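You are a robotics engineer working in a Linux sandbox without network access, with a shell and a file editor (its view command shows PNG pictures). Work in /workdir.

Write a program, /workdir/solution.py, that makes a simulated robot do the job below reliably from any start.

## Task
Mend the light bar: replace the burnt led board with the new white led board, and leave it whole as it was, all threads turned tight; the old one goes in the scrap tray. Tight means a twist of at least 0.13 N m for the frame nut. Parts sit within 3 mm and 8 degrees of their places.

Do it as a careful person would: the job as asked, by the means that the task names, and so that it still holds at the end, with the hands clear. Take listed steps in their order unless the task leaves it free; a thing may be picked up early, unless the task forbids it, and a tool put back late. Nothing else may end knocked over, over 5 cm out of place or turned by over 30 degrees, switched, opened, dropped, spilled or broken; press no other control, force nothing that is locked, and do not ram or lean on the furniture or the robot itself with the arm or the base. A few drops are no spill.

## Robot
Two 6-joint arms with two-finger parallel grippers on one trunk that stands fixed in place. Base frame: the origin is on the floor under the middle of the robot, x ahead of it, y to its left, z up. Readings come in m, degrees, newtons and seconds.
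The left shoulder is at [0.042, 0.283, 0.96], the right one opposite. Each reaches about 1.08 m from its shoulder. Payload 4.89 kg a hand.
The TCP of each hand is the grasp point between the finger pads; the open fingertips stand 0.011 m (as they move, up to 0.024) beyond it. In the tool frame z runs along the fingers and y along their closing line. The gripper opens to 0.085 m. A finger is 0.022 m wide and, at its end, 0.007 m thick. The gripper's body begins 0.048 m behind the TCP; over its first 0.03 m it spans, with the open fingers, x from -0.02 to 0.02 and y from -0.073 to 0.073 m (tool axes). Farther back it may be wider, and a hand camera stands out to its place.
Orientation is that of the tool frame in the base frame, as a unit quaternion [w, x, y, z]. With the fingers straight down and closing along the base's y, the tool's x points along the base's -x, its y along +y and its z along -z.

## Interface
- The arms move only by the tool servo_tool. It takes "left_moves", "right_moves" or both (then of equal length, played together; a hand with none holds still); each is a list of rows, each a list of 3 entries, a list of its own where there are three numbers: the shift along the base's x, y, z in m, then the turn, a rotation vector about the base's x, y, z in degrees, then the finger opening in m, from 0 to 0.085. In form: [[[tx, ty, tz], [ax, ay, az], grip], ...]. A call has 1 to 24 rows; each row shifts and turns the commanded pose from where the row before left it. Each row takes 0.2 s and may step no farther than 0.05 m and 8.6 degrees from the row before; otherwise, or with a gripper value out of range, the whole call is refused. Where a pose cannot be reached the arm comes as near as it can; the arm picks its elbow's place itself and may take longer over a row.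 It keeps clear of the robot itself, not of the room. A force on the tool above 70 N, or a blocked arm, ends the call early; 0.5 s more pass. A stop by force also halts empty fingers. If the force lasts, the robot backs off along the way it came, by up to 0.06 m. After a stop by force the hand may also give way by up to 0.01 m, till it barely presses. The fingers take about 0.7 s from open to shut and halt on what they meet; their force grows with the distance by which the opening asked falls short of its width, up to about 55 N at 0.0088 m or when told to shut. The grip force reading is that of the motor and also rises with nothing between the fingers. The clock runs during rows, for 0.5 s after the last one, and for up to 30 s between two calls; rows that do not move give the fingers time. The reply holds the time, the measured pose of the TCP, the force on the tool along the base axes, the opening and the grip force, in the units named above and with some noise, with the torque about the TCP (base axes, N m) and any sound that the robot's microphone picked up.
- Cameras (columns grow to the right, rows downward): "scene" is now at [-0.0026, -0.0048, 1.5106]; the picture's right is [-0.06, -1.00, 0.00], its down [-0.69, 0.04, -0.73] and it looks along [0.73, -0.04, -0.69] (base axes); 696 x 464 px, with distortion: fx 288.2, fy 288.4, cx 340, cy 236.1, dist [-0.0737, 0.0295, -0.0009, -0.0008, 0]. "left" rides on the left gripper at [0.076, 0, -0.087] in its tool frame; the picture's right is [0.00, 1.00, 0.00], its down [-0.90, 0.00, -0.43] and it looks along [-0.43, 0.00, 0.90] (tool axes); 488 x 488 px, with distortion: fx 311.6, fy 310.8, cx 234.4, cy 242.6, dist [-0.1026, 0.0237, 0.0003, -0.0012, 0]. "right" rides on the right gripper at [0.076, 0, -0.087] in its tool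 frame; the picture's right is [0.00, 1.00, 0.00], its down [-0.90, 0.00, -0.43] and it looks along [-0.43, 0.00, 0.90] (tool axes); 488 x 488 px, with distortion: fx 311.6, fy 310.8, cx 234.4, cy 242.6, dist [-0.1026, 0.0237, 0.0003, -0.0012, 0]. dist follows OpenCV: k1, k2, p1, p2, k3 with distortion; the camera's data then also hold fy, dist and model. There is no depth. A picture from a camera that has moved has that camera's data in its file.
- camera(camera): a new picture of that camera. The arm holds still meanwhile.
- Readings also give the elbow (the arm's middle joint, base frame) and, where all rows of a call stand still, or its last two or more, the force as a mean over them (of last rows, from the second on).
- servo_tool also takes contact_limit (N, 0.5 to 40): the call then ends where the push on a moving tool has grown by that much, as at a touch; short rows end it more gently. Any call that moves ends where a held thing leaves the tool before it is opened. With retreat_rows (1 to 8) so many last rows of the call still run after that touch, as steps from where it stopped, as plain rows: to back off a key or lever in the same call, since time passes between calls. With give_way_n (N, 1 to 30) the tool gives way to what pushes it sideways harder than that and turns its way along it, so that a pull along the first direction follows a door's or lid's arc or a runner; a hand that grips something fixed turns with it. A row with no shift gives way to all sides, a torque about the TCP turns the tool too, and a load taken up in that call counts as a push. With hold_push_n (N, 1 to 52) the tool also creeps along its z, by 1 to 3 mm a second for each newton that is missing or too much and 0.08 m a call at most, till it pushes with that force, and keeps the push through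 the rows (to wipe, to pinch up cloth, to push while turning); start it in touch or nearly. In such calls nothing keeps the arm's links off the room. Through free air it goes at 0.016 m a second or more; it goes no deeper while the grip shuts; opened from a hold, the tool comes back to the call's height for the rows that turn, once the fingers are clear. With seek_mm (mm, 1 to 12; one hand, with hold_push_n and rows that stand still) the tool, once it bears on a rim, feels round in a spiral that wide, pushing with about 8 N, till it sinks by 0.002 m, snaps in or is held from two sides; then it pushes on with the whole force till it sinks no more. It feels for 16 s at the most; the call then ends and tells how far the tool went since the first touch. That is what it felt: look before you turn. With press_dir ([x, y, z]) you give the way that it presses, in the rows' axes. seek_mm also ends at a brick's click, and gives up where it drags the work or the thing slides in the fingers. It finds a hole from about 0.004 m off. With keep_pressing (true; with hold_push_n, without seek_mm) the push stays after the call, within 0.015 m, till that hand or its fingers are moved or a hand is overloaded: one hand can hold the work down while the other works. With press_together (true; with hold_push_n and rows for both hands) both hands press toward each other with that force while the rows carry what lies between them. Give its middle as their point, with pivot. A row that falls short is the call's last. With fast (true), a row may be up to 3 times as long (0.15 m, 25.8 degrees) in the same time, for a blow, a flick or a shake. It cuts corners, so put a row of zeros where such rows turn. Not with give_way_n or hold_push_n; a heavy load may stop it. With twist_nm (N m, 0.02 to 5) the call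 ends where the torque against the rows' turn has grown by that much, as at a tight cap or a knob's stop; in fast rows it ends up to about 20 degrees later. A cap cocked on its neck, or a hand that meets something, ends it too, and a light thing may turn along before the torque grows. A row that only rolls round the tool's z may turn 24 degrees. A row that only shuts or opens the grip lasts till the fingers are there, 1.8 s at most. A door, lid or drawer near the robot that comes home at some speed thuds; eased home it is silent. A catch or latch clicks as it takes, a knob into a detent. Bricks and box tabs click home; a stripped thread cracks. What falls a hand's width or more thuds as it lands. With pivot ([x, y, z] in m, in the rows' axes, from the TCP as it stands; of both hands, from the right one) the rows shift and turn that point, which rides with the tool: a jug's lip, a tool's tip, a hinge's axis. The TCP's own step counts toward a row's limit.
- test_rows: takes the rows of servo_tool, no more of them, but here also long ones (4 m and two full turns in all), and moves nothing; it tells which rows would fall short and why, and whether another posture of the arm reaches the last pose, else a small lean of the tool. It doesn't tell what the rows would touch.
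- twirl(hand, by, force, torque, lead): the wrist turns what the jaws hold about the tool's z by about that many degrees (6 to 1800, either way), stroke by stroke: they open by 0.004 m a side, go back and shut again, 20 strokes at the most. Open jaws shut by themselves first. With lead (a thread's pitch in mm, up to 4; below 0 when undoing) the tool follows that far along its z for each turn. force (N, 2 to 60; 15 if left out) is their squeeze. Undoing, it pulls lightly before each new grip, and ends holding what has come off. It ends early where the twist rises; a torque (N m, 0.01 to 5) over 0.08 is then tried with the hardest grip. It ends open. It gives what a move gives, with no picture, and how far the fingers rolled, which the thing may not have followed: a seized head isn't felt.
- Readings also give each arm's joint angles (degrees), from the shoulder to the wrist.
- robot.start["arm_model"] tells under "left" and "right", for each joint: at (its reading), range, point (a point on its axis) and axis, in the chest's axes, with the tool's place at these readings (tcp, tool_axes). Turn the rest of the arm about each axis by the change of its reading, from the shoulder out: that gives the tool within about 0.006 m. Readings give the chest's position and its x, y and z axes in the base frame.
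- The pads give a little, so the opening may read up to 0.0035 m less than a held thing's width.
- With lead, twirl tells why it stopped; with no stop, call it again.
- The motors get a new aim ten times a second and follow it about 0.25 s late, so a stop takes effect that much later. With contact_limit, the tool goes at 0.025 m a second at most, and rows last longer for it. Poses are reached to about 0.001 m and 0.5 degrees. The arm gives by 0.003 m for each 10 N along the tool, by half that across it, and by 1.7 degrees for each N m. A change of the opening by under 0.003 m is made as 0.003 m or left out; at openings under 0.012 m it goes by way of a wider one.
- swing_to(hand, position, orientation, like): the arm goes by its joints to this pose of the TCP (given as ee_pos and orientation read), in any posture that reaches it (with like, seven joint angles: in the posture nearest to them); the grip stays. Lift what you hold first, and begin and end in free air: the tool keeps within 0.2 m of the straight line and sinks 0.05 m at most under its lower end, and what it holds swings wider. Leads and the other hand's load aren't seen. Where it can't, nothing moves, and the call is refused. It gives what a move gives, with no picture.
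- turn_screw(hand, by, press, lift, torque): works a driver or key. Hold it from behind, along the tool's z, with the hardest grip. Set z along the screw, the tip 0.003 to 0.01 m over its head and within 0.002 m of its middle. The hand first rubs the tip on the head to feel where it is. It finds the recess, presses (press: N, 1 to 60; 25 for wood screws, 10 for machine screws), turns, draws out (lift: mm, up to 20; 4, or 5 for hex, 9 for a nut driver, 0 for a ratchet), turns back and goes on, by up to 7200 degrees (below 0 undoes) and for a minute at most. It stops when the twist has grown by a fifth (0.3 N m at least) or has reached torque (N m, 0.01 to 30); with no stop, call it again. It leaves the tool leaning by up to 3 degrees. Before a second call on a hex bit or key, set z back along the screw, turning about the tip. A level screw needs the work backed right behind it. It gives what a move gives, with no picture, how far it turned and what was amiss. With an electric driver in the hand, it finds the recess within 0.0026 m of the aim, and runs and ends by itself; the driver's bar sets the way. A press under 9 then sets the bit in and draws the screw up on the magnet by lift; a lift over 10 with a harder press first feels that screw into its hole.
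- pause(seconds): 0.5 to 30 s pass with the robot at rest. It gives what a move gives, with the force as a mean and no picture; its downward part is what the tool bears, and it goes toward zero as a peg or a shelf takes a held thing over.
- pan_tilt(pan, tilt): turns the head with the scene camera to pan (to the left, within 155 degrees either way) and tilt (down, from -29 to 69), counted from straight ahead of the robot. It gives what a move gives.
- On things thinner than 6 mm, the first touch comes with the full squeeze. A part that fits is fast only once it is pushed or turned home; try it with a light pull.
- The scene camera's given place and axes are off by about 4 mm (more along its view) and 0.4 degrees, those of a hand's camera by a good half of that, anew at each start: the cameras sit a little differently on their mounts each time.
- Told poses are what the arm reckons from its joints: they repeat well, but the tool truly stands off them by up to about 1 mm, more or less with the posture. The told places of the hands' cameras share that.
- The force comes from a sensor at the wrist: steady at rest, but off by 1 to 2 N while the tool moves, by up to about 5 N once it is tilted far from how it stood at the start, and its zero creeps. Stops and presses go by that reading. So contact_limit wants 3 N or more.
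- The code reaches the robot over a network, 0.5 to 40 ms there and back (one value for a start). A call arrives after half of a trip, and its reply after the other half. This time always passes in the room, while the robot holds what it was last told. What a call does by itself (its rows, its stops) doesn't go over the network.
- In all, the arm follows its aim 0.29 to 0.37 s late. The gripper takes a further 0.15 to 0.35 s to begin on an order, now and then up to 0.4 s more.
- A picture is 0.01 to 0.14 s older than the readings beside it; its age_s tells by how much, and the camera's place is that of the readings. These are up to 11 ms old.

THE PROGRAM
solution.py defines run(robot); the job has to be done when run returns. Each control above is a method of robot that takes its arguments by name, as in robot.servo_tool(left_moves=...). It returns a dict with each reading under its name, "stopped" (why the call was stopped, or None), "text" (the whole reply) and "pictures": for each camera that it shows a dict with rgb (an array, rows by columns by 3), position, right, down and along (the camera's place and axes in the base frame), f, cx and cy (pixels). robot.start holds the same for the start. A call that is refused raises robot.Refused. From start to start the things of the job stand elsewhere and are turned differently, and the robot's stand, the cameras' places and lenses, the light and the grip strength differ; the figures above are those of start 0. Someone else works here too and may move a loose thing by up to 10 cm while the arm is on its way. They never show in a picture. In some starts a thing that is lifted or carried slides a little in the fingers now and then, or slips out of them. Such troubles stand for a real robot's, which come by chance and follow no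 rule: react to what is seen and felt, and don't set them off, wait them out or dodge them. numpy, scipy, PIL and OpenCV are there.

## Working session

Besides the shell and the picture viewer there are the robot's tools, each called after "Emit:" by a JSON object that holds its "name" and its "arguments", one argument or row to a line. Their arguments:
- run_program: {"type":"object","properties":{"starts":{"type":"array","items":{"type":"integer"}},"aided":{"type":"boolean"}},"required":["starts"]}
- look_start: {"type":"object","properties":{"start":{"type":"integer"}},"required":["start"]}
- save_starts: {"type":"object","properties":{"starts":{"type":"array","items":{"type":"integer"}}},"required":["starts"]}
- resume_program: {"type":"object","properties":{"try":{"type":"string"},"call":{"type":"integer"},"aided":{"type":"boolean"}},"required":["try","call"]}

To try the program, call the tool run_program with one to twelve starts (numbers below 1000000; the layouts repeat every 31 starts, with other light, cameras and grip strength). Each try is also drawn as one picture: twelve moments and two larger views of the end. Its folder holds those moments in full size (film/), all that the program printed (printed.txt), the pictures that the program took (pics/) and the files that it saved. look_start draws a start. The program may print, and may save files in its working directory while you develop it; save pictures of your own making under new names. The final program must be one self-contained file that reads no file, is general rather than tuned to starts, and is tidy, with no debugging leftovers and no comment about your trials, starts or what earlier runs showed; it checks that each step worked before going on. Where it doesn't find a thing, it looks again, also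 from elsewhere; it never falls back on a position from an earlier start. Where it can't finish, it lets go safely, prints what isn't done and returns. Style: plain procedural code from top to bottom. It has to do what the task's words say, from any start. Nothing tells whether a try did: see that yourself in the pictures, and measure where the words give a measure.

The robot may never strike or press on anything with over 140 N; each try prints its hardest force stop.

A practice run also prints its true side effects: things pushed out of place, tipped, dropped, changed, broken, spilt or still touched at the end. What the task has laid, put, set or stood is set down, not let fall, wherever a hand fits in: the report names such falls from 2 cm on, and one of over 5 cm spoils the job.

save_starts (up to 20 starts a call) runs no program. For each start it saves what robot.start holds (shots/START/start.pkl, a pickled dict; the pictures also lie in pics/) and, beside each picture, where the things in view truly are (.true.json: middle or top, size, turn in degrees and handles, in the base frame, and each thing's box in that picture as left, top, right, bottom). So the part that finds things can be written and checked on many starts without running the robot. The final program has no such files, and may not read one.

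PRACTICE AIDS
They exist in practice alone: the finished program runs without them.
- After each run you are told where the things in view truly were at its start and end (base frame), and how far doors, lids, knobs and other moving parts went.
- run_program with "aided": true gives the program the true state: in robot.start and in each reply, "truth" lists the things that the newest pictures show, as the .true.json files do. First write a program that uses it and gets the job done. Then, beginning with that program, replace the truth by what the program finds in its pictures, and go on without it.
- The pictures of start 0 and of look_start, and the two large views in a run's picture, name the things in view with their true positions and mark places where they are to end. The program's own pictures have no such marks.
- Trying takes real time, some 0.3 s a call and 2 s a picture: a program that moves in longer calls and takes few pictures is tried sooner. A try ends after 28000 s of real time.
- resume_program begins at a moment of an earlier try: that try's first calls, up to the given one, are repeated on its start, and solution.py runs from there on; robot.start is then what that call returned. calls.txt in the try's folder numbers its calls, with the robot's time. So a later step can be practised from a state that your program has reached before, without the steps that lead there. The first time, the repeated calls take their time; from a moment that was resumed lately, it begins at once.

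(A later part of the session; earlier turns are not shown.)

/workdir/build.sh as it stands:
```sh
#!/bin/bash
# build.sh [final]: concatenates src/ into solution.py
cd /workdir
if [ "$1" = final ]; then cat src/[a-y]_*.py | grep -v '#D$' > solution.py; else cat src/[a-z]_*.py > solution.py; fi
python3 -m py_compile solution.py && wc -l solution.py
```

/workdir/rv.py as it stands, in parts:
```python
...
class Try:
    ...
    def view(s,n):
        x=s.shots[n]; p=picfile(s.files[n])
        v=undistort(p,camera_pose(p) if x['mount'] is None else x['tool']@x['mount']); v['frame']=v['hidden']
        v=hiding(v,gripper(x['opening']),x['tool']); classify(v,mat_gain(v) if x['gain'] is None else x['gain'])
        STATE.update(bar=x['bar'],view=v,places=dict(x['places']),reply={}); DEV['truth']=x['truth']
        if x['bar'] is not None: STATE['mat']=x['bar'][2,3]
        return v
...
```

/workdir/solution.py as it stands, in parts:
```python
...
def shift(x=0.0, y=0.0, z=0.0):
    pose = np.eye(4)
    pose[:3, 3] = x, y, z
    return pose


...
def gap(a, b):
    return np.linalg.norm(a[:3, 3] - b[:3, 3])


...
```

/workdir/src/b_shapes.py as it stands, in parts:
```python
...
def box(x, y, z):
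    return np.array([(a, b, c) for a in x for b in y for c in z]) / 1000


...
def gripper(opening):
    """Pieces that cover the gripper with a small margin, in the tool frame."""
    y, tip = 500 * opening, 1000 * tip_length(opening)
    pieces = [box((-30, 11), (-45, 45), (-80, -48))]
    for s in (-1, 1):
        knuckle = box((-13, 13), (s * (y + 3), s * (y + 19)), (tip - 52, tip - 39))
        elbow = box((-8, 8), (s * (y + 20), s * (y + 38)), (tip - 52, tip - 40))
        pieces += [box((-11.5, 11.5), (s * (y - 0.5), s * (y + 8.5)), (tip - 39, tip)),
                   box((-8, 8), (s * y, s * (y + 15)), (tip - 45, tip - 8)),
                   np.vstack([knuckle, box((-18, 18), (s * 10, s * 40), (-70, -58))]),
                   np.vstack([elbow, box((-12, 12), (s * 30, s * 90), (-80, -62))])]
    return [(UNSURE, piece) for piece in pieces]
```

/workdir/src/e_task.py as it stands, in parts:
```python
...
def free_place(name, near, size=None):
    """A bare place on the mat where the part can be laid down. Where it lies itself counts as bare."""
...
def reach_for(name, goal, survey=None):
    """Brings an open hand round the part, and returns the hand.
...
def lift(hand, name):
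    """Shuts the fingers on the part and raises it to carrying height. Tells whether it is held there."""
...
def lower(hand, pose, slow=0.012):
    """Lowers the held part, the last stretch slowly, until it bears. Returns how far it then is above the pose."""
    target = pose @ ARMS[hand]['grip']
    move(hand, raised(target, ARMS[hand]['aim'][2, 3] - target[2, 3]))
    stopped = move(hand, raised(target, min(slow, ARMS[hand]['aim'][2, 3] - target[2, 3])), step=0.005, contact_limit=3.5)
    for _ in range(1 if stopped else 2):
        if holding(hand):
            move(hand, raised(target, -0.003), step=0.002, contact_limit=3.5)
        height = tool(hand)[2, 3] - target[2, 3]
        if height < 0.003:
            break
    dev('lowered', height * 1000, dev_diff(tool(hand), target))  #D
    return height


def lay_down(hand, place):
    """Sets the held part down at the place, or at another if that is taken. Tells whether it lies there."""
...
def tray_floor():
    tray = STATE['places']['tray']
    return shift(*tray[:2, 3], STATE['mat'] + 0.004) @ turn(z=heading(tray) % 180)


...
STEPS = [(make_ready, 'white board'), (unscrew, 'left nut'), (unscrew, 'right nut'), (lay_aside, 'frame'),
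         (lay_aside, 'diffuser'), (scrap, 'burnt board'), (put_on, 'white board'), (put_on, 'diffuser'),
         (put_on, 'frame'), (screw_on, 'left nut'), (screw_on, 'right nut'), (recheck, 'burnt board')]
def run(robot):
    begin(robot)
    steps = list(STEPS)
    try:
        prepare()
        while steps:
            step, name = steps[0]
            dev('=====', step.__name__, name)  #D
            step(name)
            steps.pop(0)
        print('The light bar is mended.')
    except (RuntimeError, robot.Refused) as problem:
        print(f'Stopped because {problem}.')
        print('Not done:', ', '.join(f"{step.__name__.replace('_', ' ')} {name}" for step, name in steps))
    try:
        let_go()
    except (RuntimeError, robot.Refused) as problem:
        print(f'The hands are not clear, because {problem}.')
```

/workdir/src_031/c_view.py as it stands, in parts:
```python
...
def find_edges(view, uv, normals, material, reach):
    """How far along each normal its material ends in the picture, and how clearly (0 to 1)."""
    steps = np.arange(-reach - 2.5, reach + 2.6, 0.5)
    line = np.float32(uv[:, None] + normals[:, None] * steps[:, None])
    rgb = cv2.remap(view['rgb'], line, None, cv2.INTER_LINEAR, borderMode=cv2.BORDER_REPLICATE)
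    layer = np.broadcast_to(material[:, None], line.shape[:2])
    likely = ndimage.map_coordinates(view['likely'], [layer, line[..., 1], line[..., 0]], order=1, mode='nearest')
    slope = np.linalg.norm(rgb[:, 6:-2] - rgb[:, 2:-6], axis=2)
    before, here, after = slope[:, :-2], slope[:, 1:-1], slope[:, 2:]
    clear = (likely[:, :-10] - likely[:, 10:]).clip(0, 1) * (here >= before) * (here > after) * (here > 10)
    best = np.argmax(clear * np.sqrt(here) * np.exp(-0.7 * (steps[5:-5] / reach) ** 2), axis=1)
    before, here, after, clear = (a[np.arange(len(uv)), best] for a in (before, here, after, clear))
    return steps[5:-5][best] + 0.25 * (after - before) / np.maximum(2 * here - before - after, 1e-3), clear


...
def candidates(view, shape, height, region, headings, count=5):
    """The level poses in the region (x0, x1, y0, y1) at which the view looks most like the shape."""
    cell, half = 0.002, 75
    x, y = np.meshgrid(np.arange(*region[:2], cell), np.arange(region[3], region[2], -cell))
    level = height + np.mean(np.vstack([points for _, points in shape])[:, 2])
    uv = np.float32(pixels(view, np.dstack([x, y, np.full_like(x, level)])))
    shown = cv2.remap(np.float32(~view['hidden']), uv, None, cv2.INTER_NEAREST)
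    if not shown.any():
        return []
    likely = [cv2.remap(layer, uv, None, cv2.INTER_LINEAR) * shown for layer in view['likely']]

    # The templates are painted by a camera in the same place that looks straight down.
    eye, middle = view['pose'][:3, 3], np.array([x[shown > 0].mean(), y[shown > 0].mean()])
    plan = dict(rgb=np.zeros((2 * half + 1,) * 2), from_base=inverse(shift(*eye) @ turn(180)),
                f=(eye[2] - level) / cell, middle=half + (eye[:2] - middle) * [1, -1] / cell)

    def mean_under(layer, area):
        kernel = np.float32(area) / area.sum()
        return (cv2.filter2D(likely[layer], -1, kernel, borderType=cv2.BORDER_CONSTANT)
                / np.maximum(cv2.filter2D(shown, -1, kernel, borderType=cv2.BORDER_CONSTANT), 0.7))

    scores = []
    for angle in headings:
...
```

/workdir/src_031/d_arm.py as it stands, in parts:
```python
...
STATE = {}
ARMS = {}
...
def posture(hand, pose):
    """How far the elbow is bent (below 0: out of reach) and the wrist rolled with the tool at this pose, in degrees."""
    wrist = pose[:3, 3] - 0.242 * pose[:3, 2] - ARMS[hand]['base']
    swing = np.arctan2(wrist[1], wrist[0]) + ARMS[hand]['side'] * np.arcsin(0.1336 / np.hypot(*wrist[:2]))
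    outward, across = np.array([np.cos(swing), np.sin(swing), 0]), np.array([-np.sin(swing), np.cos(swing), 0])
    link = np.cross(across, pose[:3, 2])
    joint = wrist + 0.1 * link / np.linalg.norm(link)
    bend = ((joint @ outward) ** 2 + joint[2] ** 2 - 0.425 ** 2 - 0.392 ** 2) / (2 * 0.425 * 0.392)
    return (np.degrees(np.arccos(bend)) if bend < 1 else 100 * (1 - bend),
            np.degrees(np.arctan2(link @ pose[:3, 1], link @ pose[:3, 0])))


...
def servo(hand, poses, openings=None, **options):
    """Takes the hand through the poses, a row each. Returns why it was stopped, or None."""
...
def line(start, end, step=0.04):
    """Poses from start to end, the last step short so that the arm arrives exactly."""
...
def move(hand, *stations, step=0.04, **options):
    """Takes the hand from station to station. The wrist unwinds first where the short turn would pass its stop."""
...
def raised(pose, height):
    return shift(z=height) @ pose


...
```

```bash
cd /workdir && sed -n 1029p solution.py && python3 - <<'E'
def sub(f,a,b,n=1):
    s=open(f).read(); assert s.count(a)==n,(f,a,s.count(a)); open(f,'w').write(s.replace(a,b))
B,C,D,T=['src/'+x for x in ('b_shapes.py','c_view.py','d_arm.py','e_task.py')]
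sub(B,"        elbow = box(","        lever = box(")
sub(B,"np.vstack([elbow, box","np.vstack([lever, box")
sub(C,"    line = np.float32(uv[:, None]","    probes = np.float32(uv[:, None]")
sub(C,"cv2.remap(view['rgb'], line, None","cv2.remap(view['rgb'], probes, None")
sub(C,"line.shape[:2]","probes.shape[:2]")
sub(C,"    likely = ndimage.map_coordinates(view['likely'], [layer, line[..., 1], line[..., 0]], order=1, mode='nearest')","    likely = ndimage.map_coordinates(view['likely'], [layer, probes[..., 1], probes[..., 0]], order=1, mode='nearest')")
sub(C,"    level = height + np.mean(","    plane = height + np.mean(")
sub(C,"np.full_like(x, level)","np.full_like(x, plane)")
sub(C,"(eye[2] - level) / cell","(eye[2] - plane) / cell")
sub(D,"    swing = np.arctan2(wrist[1]","    pan = np.arctan2(wrist[1]")
sub(D,"np.array([np.cos(swing), np.sin(swing), 0]), np.array([-np.sin(swing), np.cos(swing), 0])","np.array([np.cos(pan), np.sin(pan), 0]), np.array([-np.sin(pan), np.cos(pan), 0])")
sub(T,"""    stopped = move(hand, raised(target, min(slow, ARMS[hand]['aim'][2, 3] - target[2, 3])), step=0.005, contact_limit=3.5)
""","""    near = raised(target, min(slow, ARMS[hand]['aim'][2, 3] - target[2, 3]))
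    stopped = move(hand, near, step=0.005, contact_limit=3.5)
""")
sub(T,"""    except (RuntimeError, robot.Refused) as problem:
        print(f'Stopped because""","""    except Exception as problem:
        dev('FAILED', __import__('traceback').format_exc()[-500:])  #D
        print(f'Stopped because""")
E
cat > exp_tray.py <<'E'


_lower = lower
ONCE = [1]
def lower(hand, pose, slow=0.012):
    arm = ARMS[hand]
    if arm['held'] == 'burnt board' and ONCE and gap(pose, tray_floor()) < 0.001:
        ONCE.pop()
        servo(hand, [shift(0.008, 0.01) @ arm['aim']] * 2)
        servo(hand, [arm['aim'].copy()] * 2, [0.024, 0.0125])
        dev('NOTE dropped into tray')
    return _lower(hand, pose, slow)
def displace(name):
    was = STATE['places'][name]
    place = free_place(name, was)
    hand = reach_for(name, place)
    if lift(hand, name): lay_down(hand, place)
    STATE['places'][name] = was
STEPS[:] = STEPS[:7] + [(displace, 'burnt board')] + STEPS[7:9] + STEPS[-1:]
E
./build.sh && cat exp_tray.py >> solution.py && python3 -m py_compile solution.py
```

```text
    stopped = move(hand, raised(target, min(slow, ARMS[hand]['aim'][2, 3] - target[2, 3])), step=0.005, contact_limit=3.5)
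1420 solution.py
```

Emit:
{"name": "run_program", "arguments": {
  "starts": [0,13,12,20],
  "aided": true
}}

```text
start 0: the program ran to its end; ended at 916 s after 400 calls; force stops 0; side effects: none; picture: runs/032_start0/film.png
truly, at the start (base frame, m): white led board middle [0.717, -0.17, 0.775], turned -90.0 degrees; opal diffuser middle [0.82, 0.09, 0.791], turned -90.0 degrees; clamp frame middle [0.82, 0.09, 0.788], turned -90.0 degrees; frame nut middle [0.82, 0.176, 0.803], turned -90.0 degrees; frame nut middle [0.82, 0.004, 0.803], turned -90.0 degrees; lightbar scrap top [0.822, -0.165, 0.764], turned -90.0 degrees; scrap tray middle [0.822, -0.165, 0.773], turned -90.0 degrees; light bar board middle [0.775, 0.09, 0.759], turned -90.0 degrees
truly, at the end (base frame, m): opal diffuser middle [0.82, 0.089, 0.791], turned -90.0 degrees; clamp frame middle [0.82, 0.089, 0.788], turned -90.0 degrees; frame nut middle [0.742, 0.175, 0.77], turned -56.0 degrees; frame nut middle [0.742, 0.003, 0.77], turned -48.0 degrees; burnt led board middle [0.822, -0.165, 0.771], turned -90.0 degrees; lightbar scrap top [0.822, -0.165, 0.764], turned -90.0 degrees
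truly, parts that move: near dimmer dial turns from -120 (shut) to 120 (open) degrees: 0 at the start, 0 to 0 on the way, 0 at the end; near light head turns from -20 (shut) to 30 (open) degrees: 0 at the start, 0 to 0 on the way, 0 at the end; near light switch turns from -12 (shut) to 12 (open) degrees: 12 at the start, 12 to 12 on the way, 12 at the end; touch panel turns from 21 (shut) to 50 (open) degrees: 20.7 at the start, 20.7 to 20.7 on the way, 20.7 at the end
The light bar is mended.

start 13: the program ran to its end; ended at 885 s after 398 calls; force stops 0; side effects: none; picture: runs/032_start13/film.png
truly, at the start (base frame, m): white led board middle [0.826, -0.188, 0.772], turned 88.0 degrees; opal diffuser middle [0.92, 0.14, 0.791], turned -90.0 degrees; clamp frame middle [0.92, 0.14, 0.788], turned -90.0 degrees; frame nut middle [0.92, 0.226, 0.803], turned -90.0 degrees; frame nut middle [0.92, 0.054, 0.803], turned -90.0 degrees; lightbar scrap top [0.818, 0.015, 0.764], turned 84.0 degrees; scrap tray middle [0.818, 0.015, 0.773], turned 84.0 degrees
truly, at the end (base frame, m): opal diffuser middle [0.921, 0.139, 0.791], turned -90.0 degrees; clamp frame middle [0.921, 0.139, 0.788], turned -90.0 degrees; frame nut middle [0.842, 0.225, 0.77], turned -50.0 degrees; frame nut middle [0.843, 0.139, 0.77], turned -39.0 degrees; burnt led board middle [0.818, 0.014, 0.771], turned -96.0 degrees; lightbar scrap top [0.818, 0.015, 0.764], turned 84.0 degrees
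truly, parts that move: near light head turns from -20 (shut) to 30 (open) degrees: 0 at the start, 0 to 0 on the way, 0 at the end; near light switch turns from -12 (shut) to 12 (open) degrees: 12 at the start, 12 to 12 on the way, 12 at the end; near dimmer dial turns from -120 (shut) to 120 (open) degrees: 0 at the start, 0 to 0 on the way, 0 at the end; right clamp knob turns from 0 (shut) to 120 (open) degrees: 0 at the start, 0 to 0 on the way, 0 at the end; touch panel turns from 21 (shut) to 50 (open) degrees: 20.7 at the start, 20.7 to 20.7 on the way, 20.7 at the end
The light bar is mended.

start 12: the program ran to its end; ended at 1033 s after 454 calls; force stops 0; side effects: none; picture: runs/032_start12/film.png
truly, at the start (base frame, m): white led board middle [0.904, -0.063, 0.803], turned -111.0 degrees; opal diffuser middle [0.87, 0.09, 0.791], turned -90.0 degrees; clamp frame middle [0.87, 0.09, 0.788], turned -90.0 degrees; frame nut middle [0.87, 0.176, 0.803], turned -90.0 degrees; frame nut middle [0.87, 0.004, 0.803], turned -90.0 degrees; lightbar scrap top [0.872, -0.165, 0.764], turned -90.0 degrees
truly, at the end (base frame, m): opal diffuser middle [0.869, 0.089, 0.791], turned -90.0 degrees; clamp frame middle [0.869, 0.089, 0.788], turned -90.0 degrees; frame nut middle [0.791, 0.219, 0.77], turned -51.0 degrees; frame nut middle [0.792, -0.038, 0.77], turned -54.0 degrees; burnt led board middle [0.872, -0.165, 0.771], turned -90.0 degrees; lightbar scrap top [0.872, -0.165, 0.764], turned -90.0 degrees
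truly, parts that move: right clamp knob turns from 0 (shut) to 120 (open) degrees: 0 at the start, 0 to 0 on the way, 0 at the end; touch panel turns from 21 (shut) to 50 (open) degrees: 20.7 at the start, 20.7 to 20.7 on the way, 20.7 at the end; left clamp knob turns from 0 (shut) to 120 (open) degrees: 0 at the start, 0 to 0 on the way, 0 at the end; near dimmer dial turns from -120 (shut) to 120 (open) degrees: 0 at the start, 0 to 0 on the way, 0 at the end; near light head turns from -20 (shut) to 30 (open) degrees: 0 at the start, 0 to 0 on the way, 0 at the end; right spring contact slides from 0 (shut) to 4 (open) mm: -0 at the start, -0 to -0 on the way, -0 at the end; left spring contact slides from 0 (shut) to 4 (open) mm: -0 at the start, -0 to -0 on the way, -0 at the end; near light switch turns from -12 (shut) to 12 (open) degrees: 12 at the start, 12 to 12 on the way, 12 at the end
The light bar is mended.

start 20: the program ran to its end; ended at 932 s after 401 calls; force stops 0; side effects: none; picture: runs/032_start20/film.png
truly, at the start (base frame, m): white led board middle [0.679, -0.186, 0.767], turned 94.0 degrees; opal diffuser middle [0.82, 0.04, 0.791], turned -90.0 degrees; clamp frame middle [0.82, 0.04, 0.788], turned -90.0 degrees; frame nut middle [0.82, 0.126, 0.803], turned -90.0 degrees; frame nut middle [0.82, -0.046, 0.803], turned -90.0 degrees; lightbar scrap top [0.802, -0.233, 0.764], turned -91.0 degrees; light bar board middle [0.775, 0.04, 0.759], turned -90.0 degrees; light bar housing middle [0.82, 0.04, 0.779], turned -90.0 degrees; scrap tray middle [0.802, -0.233, 0.773], turned -91.0 degrees; light bar leaflet middle [0.976, 0.04, 0.883], turned -90.0 degrees; sticky notes middle [0.97, 0.31, 0.755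], turned -97.0 degrees; mug middle [0.98, 0.45, 0.797], turned -30.0 degrees
truly, at the end (base frame, m): opal diffuser middle [0.82, 0.039, 0.791], turned -90.0 degrees; clamp frame middle [0.82, 0.039, 0.788], turned -90.0 degrees; frame nut middle [0.743, 0.125, 0.77], turned -41.0 degrees; frame nut middle [0.741, -0.046, 0.77], turned -43.0 degrees; burnt led board middle [0.801, -0.233, 0.771], turned -91.0 degrees; lightbar scrap top [0.802, -0.233, 0.764], turned -91.0 degrees
truly, parts that move: near dimmer dial turns from -120 (shut) to 120 (open) degrees: 0 at the start, 0 to 0 on the way, 0 at the end; near light head turns from -20 (shut) to 30 (open) degrees: 0 at the start, 0 to 0 on the way, 0 at the end; near light switch turns from -12 (shut) to 12 (open) degrees: 12 at the start, 12 to 12 on the way, 12 at the end; touch panel turns from 21 (shut) to 50 (open) degrees: 20.7 at the start, 20.7 to 20.7 on the way, 20.7 at the end
The light bar is mended.
```

```bash
cd /workdir; python3 ev.py 032 none 14 | cut -c1-150; for s in 0 13 12 20; do echo "-- $s"; sed -n '/===== recheck/,$p' runs/032_start$s/log.txt | grep "sight\|search\|grasp" | awk '!($3=="sight" && ($5+0)<0.6 && ($6+0)<0.6)' | cut -c1-150 | awk '{k=$1 $3 $4} k!=p {print} {p=k}' | head -9; done
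```

```text
-- runs/032_start0
  [make_ready white board] #21 45.8 sight white board 0.70 0.71 1.00 [0.7163 -0.1702 0.7667 h90.1 t24.1] err [-3.31 -0.20 -2.34] dyaw 0.1 tilt 0
  [make_ready white board] #21 45.8 sight white board 0.72 0.74 1.00 [0.7165 -0.1702 0.7664 h-90.0 t20.1] err [-2.72 -0.17 -2.53] dyaw 0.0 tilt 0
  [scrap burnt board] #250 627.9 NOTE dropped into tray
  [scrap burnt board] #252 631.1 lowered 12.25 [-1.24 0.29 -12.19 -0.05 0.32 0.01]
  [scrap burnt board] #252 631.1 LOST burnt board
  [recheck burnt board] #375 859.3 search burnt board
  [recheck burnt board] #378 866.6 sight burnt board 0.98 0.87 0.56 [0.7242 0.0922 0.7552 h90.1 t0.0] err [0.23 4.21 -5.33] dyaw 0.1 tilt 0
  [recheck burnt board] #378 866.6 sight burnt board 0.65 0.70 0.56 [0.7212 0.0852 0.7677 h90.9 t34.8] err [-6.46 -3.07 6.01] dyaw 0.9 tilt 0
  [recheck burnt board] #378 866.6 sight burnt board 0.70 0.60 0.53 [0.7178 0.0722 0.7842 h95.3 t25.5] err [-4.71 -18.14 23.05] dyaw 5.3 tilt 0
  [recheck burnt board] #378 866.6 sight burnt board 0.76 0.70 0.56 [0.7205 0.0815 0.7707 h93.2 t14.0] err [-2.51 -7.70 9.97] dyaw 3.2 tilt 0
  [recheck burnt board] #378 866.6 sight burnt board 0.79 0.78 0.57 [0.7205 0.0788 0.7709 h90.8 t5.7] err [-3.30 -8.60 10.33] dyaw 0.8 tilt 0
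  [recheck burnt board] #378 866.6 search tray
   ... 12
-- runs/032_start12
  [make_ready white board] #46 131.4 NOTE lay flat right [0.8969 -0.0623 0.7984 h-111.4 t56.3] (np.float64(41.524251729152816), np.float64(-144.297667
  [make_ready white board] #63 177.0 lowered 2.91 [2.56 0.04 -1.37 -0.14 0.19 -0.04]
  [lay_aside diffuser] #271 702.3 lowered 2.70 [-0.38 0.36 -2.70 0.04 -0.40 -0.02]
  [scrap burnt board] #293 746.6 NOTE dropped into tray
  [scrap burnt board] #295 749.6 lowered 11.59 [-3.53 0.50 -11.04 -0.22 -0.44 0.19]
  [scrap burnt board] #295 749.6 LOST burnt board
  [scrap burnt board] #308 766.4 slid [0.06 1.80 0.08 0.87 -0.11 -0.17]
  [scrap burnt board] #318 778.1 sight burnt board 0.90 0.93 0.98 [0.8734 -0.1640 0.7620 h90.0 t4.7] err [1.97 0.95 -2.56] dyaw 0.0 tilt 0
  [put_on diffuser] #389 916.0 lowered 6.21 [0.18 -0.17 -6.21 0.17 -0.01 0.26]
  [put_on diffuser] #393 919.5 slid [0.01 0.03 -5.41 0.03 -0.00 -0.00]
  [recheck burnt board] #429 978.6 search burnt board
  [recheck burnt board] #432 985.3 sight burnt board 1.00 0.86 0.73 [0.7758 0.0618 0.7567 h90.2 t0.0] err [0.77 3.82 -3.80] dyaw 0.2 tilt 0
  [recheck burnt board] #432 985.3 sight burnt board 0.54 0.74 0.73 [0.7765 0.0533 0.7750 h89.8 t64.3] err [-4.35 -4.57 10.82] dyaw -0.2 tilt 0
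  [recheck burnt board] #432 985.3 sight burnt board 0.74 0.71 0.76 [0.7734 0.0564 0.7662 h89.9 t33.3] err [-5.13 -1.45 4.59] dyaw -0.1 tilt 0
   ... 20
-- runs/032_start13
  [make_ready white board] #21 46.8 sight white board 0.60 0.66 1.00 [0.8261 -0.1872 0.7654 h87.7 t24.8] err [-2.61 0.67 -0.73] dyaw -0.3 tilt 7
  [make_ready white board] #21 46.8 sight white board 0.66 0.71 1.00 [0.8232 -0.1835 0.7783 h90.1 t15.4] err [-2.01 2.95 12.54] dyaw 2.1 tilt 7
  [scrap burnt board] #236 587.8 sight tray 0.62 0.89 0.99 [0.8199 0.0389 0.7597 h84.3 t0.0] err [1.94 23.89 -0.32] dyaw 0.3 tilt 0
  [scrap burnt board] #236 587.8 sight tray 0.60 0.85 0.91 [0.8220 0.0595 0.7598 h84.3 t0.0] err [3.98 44.46 -0.21] dyaw 0.3 tilt 0
  [scrap burnt board] #236 587.8 sight tray 0.55 0.83 0.81 [0.8239 0.0783 0.7597 h84.3 t0.0] err [5.88 63.26 -0.26] dyaw 0.3 tilt 0
  [scrap burnt board] #251 619.0 NOTE dropped into tray
  [scrap burnt board] #253 622.1 lowered 11.74 [-0.65 0.37 -11.73 0.12 0.54 0.11]
  [scrap burnt board] #253 622.1 LOST burnt board
  [scrap burnt board] #257 626.1 sight burnt board 0.57 0.52 0.96 [0.8277 0.0143 0.7586 h84.8 t0.0] err [2.69 -11.73 -5.89] dyaw -0.2 tilt 0
  [scrap burnt board] #257 626.1 search burnt board
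  [scrap burnt board] #257 626.1 sight burnt board 0.58 0.52 0.96 [0.8279 0.0143 0.7581 h84.8 t0.0] err [2.95 -11.75 -6.42] dyaw -0.2 tilt 0
  [scrap burnt board] #257 626.1 sight burnt board 0.53 0.80 0.96 [0.8266 0.0258 0.7684 h85.2 t27.3] err [-1.41 -0.01 3.13] dyaw 0.2 tilt 0
  [put_on frame] #369 823.8 measure bar 0.81 0.98 [0.9213 0.1385 0.7594 h90.3 t0.0] err [0.33 -1.53 -0.58] dyaw 0.3 tilt 0
  [recheck burnt board] #372 829.1 search burnt board
   ... 25
-- runs/032_start20
  [make_ready white board] #21 46.2 sight white board 0.51 0.69 1.00 [0.6795 -0.1890 0.7792 h94.9 t21.8] err [0.63 -5.45 18.22] dyaw 0.9 tilt 0
  [make_ready white board] #21 46.2 sight white board 0.55 0.73 1.00 [0.6795 -0.1892 0.7800 h93.8 t18.3] err [0.07 -1.23 19.16] dyaw -0.2 tilt 0
  [scrap burnt board] #252 652.5 NOTE dropped into tray
  [scrap burnt board] #254 655.7 lowered 12.18 [-0.17 0.33 -12.18 0.10 -0.01 0.27]
  [scrap burnt board] #254 655.7 LOST burnt board
  [scrap burnt board] #258 659.8 sight burnt board 0.99 0.93 0.96 [0.8122 -0.2249 0.7633 h89.0 t3.6] err [2.64 -0.86 -1.20] dyaw -0.0 tilt 0
  [scrap burnt board] #258 659.8 sight burnt board 0.99 0.93 0.96 [0.8123 -0.2249 0.7633 h89.0 t3.8] err [2.71 -0.85 -1.20] dyaw 0.0 tilt 0
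  [put_on white board] #280 688.6 measure bar 0.95 0.97 [0.8216 0.0390 0.7598 h90.3 t0.0] err [1.59 -1.01 -0.19] dyaw 0.3 tilt 0
  [put_on white board] #299 725.1 measure bar 0.93 0.90 [0.8216 0.0388 0.7598 h90.4 t0.0] err [1.61 -1.23 -0.21] dyaw 0.4 tilt 0
  [put_on frame] #352 829.4 measure bar 0.82 0.94 [0.8200 0.0384 0.7602 h89.6 t0.1] err [-0.01 -1.55 0.20] dyaw -0.4 tilt 0
  [put_on frame] #372 865.5 measure bar 0.89 0.97 [0.8202 0.0385 0.7595 h89.6 t0.0] err [0.15 -1.54 -0.50] dyaw -0.4 tilt 0
  [recheck burnt board] #376 874.8 search burnt board
  [recheck burnt board] #379 882.1 sight burnt board 1.00 0.87 0.56 [0.7278 0.0408 0.7564 h90.3 t0.0] err [1.78 1.83 -4.12] dyaw 0.3 tilt 0
  [recheck burnt board] #379 882.1 sight burnt board 0.68 0.72 0.55 [0.7249 0.0342 0.7681 h90.7 t34.7] err [-4.78 -5.01 6.45] dyaw 0.7 tilt 0
   ... 19
-- 0
#375 859.3 search burnt board
#378 866.6 sight burnt board 0.98 0.87 0.56 [0.7242 0.0922 0.7552 h90.1 t0.0] err [0.23 4.21 -5.33] dyaw 0.1 tilt 0
#378 866.6 sight tray 0.87 0.95 1.00 [0.8216 -0.1651 0.7594 h90.1 t0.0] err [-0.40 -0.14 -0.55] dyaw 0.1 tilt 0
#378 866.6 search tray
#378 866.6 sight tray 0.86 0.95 0.99 [0.8216 -0.1651 0.7595 h90.0 t0.0] err [-0.37 -0.15 -0.49] dyaw 0.0 tilt 0
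#378 866.6 grasp burnt board right 0.00 53.10 63.25
#381 877.6 sight burnt board 1.00 0.86 0.95 [0.7243 0.0877 0.7596 h90.1 t0.0] err [0.25 -0.29 -0.87] dyaw 0.1 tilt 0
#387 886.8 sight burnt board 0.99 0.91 0.73 [0.7240 0.0876 0.8089 h90.3 t1.0] err [0.06 -0.39 -0.65] dyaw 0.3 tilt 0
#390 899.6 sight burnt board 0.94 0.92 0.72 [0.8218 -0.1651 0.8078 h90.3 t1.0] err [0.70 -0.17 -0.66] dyaw 0.3 tilt 1
-- 13
#372 829.1 search burnt board
#375 836.7 sight burnt board 0.91 0.86 0.80 [0.9241 -0.1053 0.7556 h90.5 t0.0] err [4.09 -4.30 -4.85] dyaw 0.5 tilt 0
#375 836.7 sight tray 0.95 0.96 1.00 [0.8193 0.0139 0.7585 h84.3 t0.0] err [1.25 -1.13 -1.52] dyaw 0.3 tilt 0
#375 836.7 search tray
#375 836.7 sight tray 0.96 0.96 1.00 [0.8193 0.0137 0.7583 h84.3 t0.0] err [1.29 -1.29 -1.74] dyaw 0.3 tilt 0
#375 836.7 grasp burnt board right 5.00 29.29 47.33
#379 851.9 sight burnt board 0.95 0.86 0.98 [0.9212 -0.1011 0.7590 h90.5 t0.0] err [1.24 -0.09 -1.55] dyaw 0.5 tilt 0
#385 861.0 sight burnt board 0.99 0.90 0.75 [0.9219 -0.1011 0.8067 h90.3 t0.9] err [1.00 -0.10 -1.79] dyaw 0.3 tilt 0
#388 869.0 sight burnt board 0.95 0.93 0.72 [0.8189 0.0130 0.8087 h84.1 t0.2] err [0.94 0.00 -0.79] dyaw 0.1 tilt 1
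-- 12
#429 978.6 search burnt board
#432 985.3 sight burnt board 1.00 0.86 0.73 [0.7758 0.0618 0.7567 h90.2 t0.0] err [0.77 3.82 -3.80] dyaw 0.2 tilt 0
#432 985.3 sight tray 0.87 0.94 1.00 [0.8722 -0.1644 0.7593 h90.0 t0.0] err [0.16 0.59 -0.70] dyaw -0.0 tilt 0
#432 985.3 search tray
#432 985.3 sight tray 0.86 0.94 0.99 [0.8722 -0.1644 0.7593 h90.0 t0.0] err [0.16 0.60 -0.69] dyaw -0.0 tilt 0
#432 985.3 grasp burnt board right 0.00 44.80 48.69
#435 995.8 sight burnt board 1.00 0.89 0.96 [0.7754 0.0593 0.7590 h90.3 t0.0] err [0.43 1.33 -1.50] dyaw 0.3 tilt 0
#441 1005.4 sight burnt board 0.95 0.93 0.74 [0.7755 0.0591 0.8082 h90.2 t1.0] err [0.66 0.12 -1.27] dyaw 0.2 tilt 0
#444 1017.0 sight burnt board 0.92 0.92 0.73 [0.8720 -0.1643 0.8076 h90.2 t0.5] err [0.94 0.73 -0.89] dyaw 0.2 tilt 1
-- 20
#376 874.8 search burnt board
#379 882.1 sight burnt board 1.00 0.87 0.56 [0.7278 0.0408 0.7564 h90.3 t0.0] err [1.78 1.83 -4.12] dyaw 0.3 tilt 0
#379 882.1 sight tray 0.87 0.94 1.00 [0.8031 -0.2345 0.7608 h89.2 t0.0] err [1.06 -1.51 0.84] dyaw 0.2 tilt 0
#379 882.1 search tray
#379 882.1 sight tray 0.87 0.94 1.00 [0.8031 -0.2345 0.7608 h89.2 t0.0] err [1.07 -1.51 0.84] dyaw 0.2 tilt 0
#379 882.1 grasp burnt board right 0.00 61.20 72.70
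#382 893.1 sight burnt board 1.00 0.90 0.95 [0.7276 0.0381 0.7599 h90.5 t0.0] err [1.62 -0.91 -0.58] dyaw 0.5 tilt 0
#388 902.5 sight burnt board 1.00 0.93 0.72 [0.7270 0.0381 0.8083 h90.5 t1.3] err [1.10 -0.94 -0.21] dyaw 0.5 tilt 0
#391 915.8 sight burnt board 0.99 0.93 0.74 [0.8026 -0.2344 0.8077 h89.2 t0.7] err [1.72 -1.37 -0.82] dyaw 0.2 tilt 1
```

```bash
cd /workdir && ./build.sh && tail -3 solution.py
```

```text
1420 solution.py
    except Exception: print(traceback.format_exc()[-600:])
    open('log.txt', 'w').write('\n'.join(DEV['log']) + '\n')
    pickle.dump(DEV.get('shots'), open('shots.pkl', 'wb'))
```

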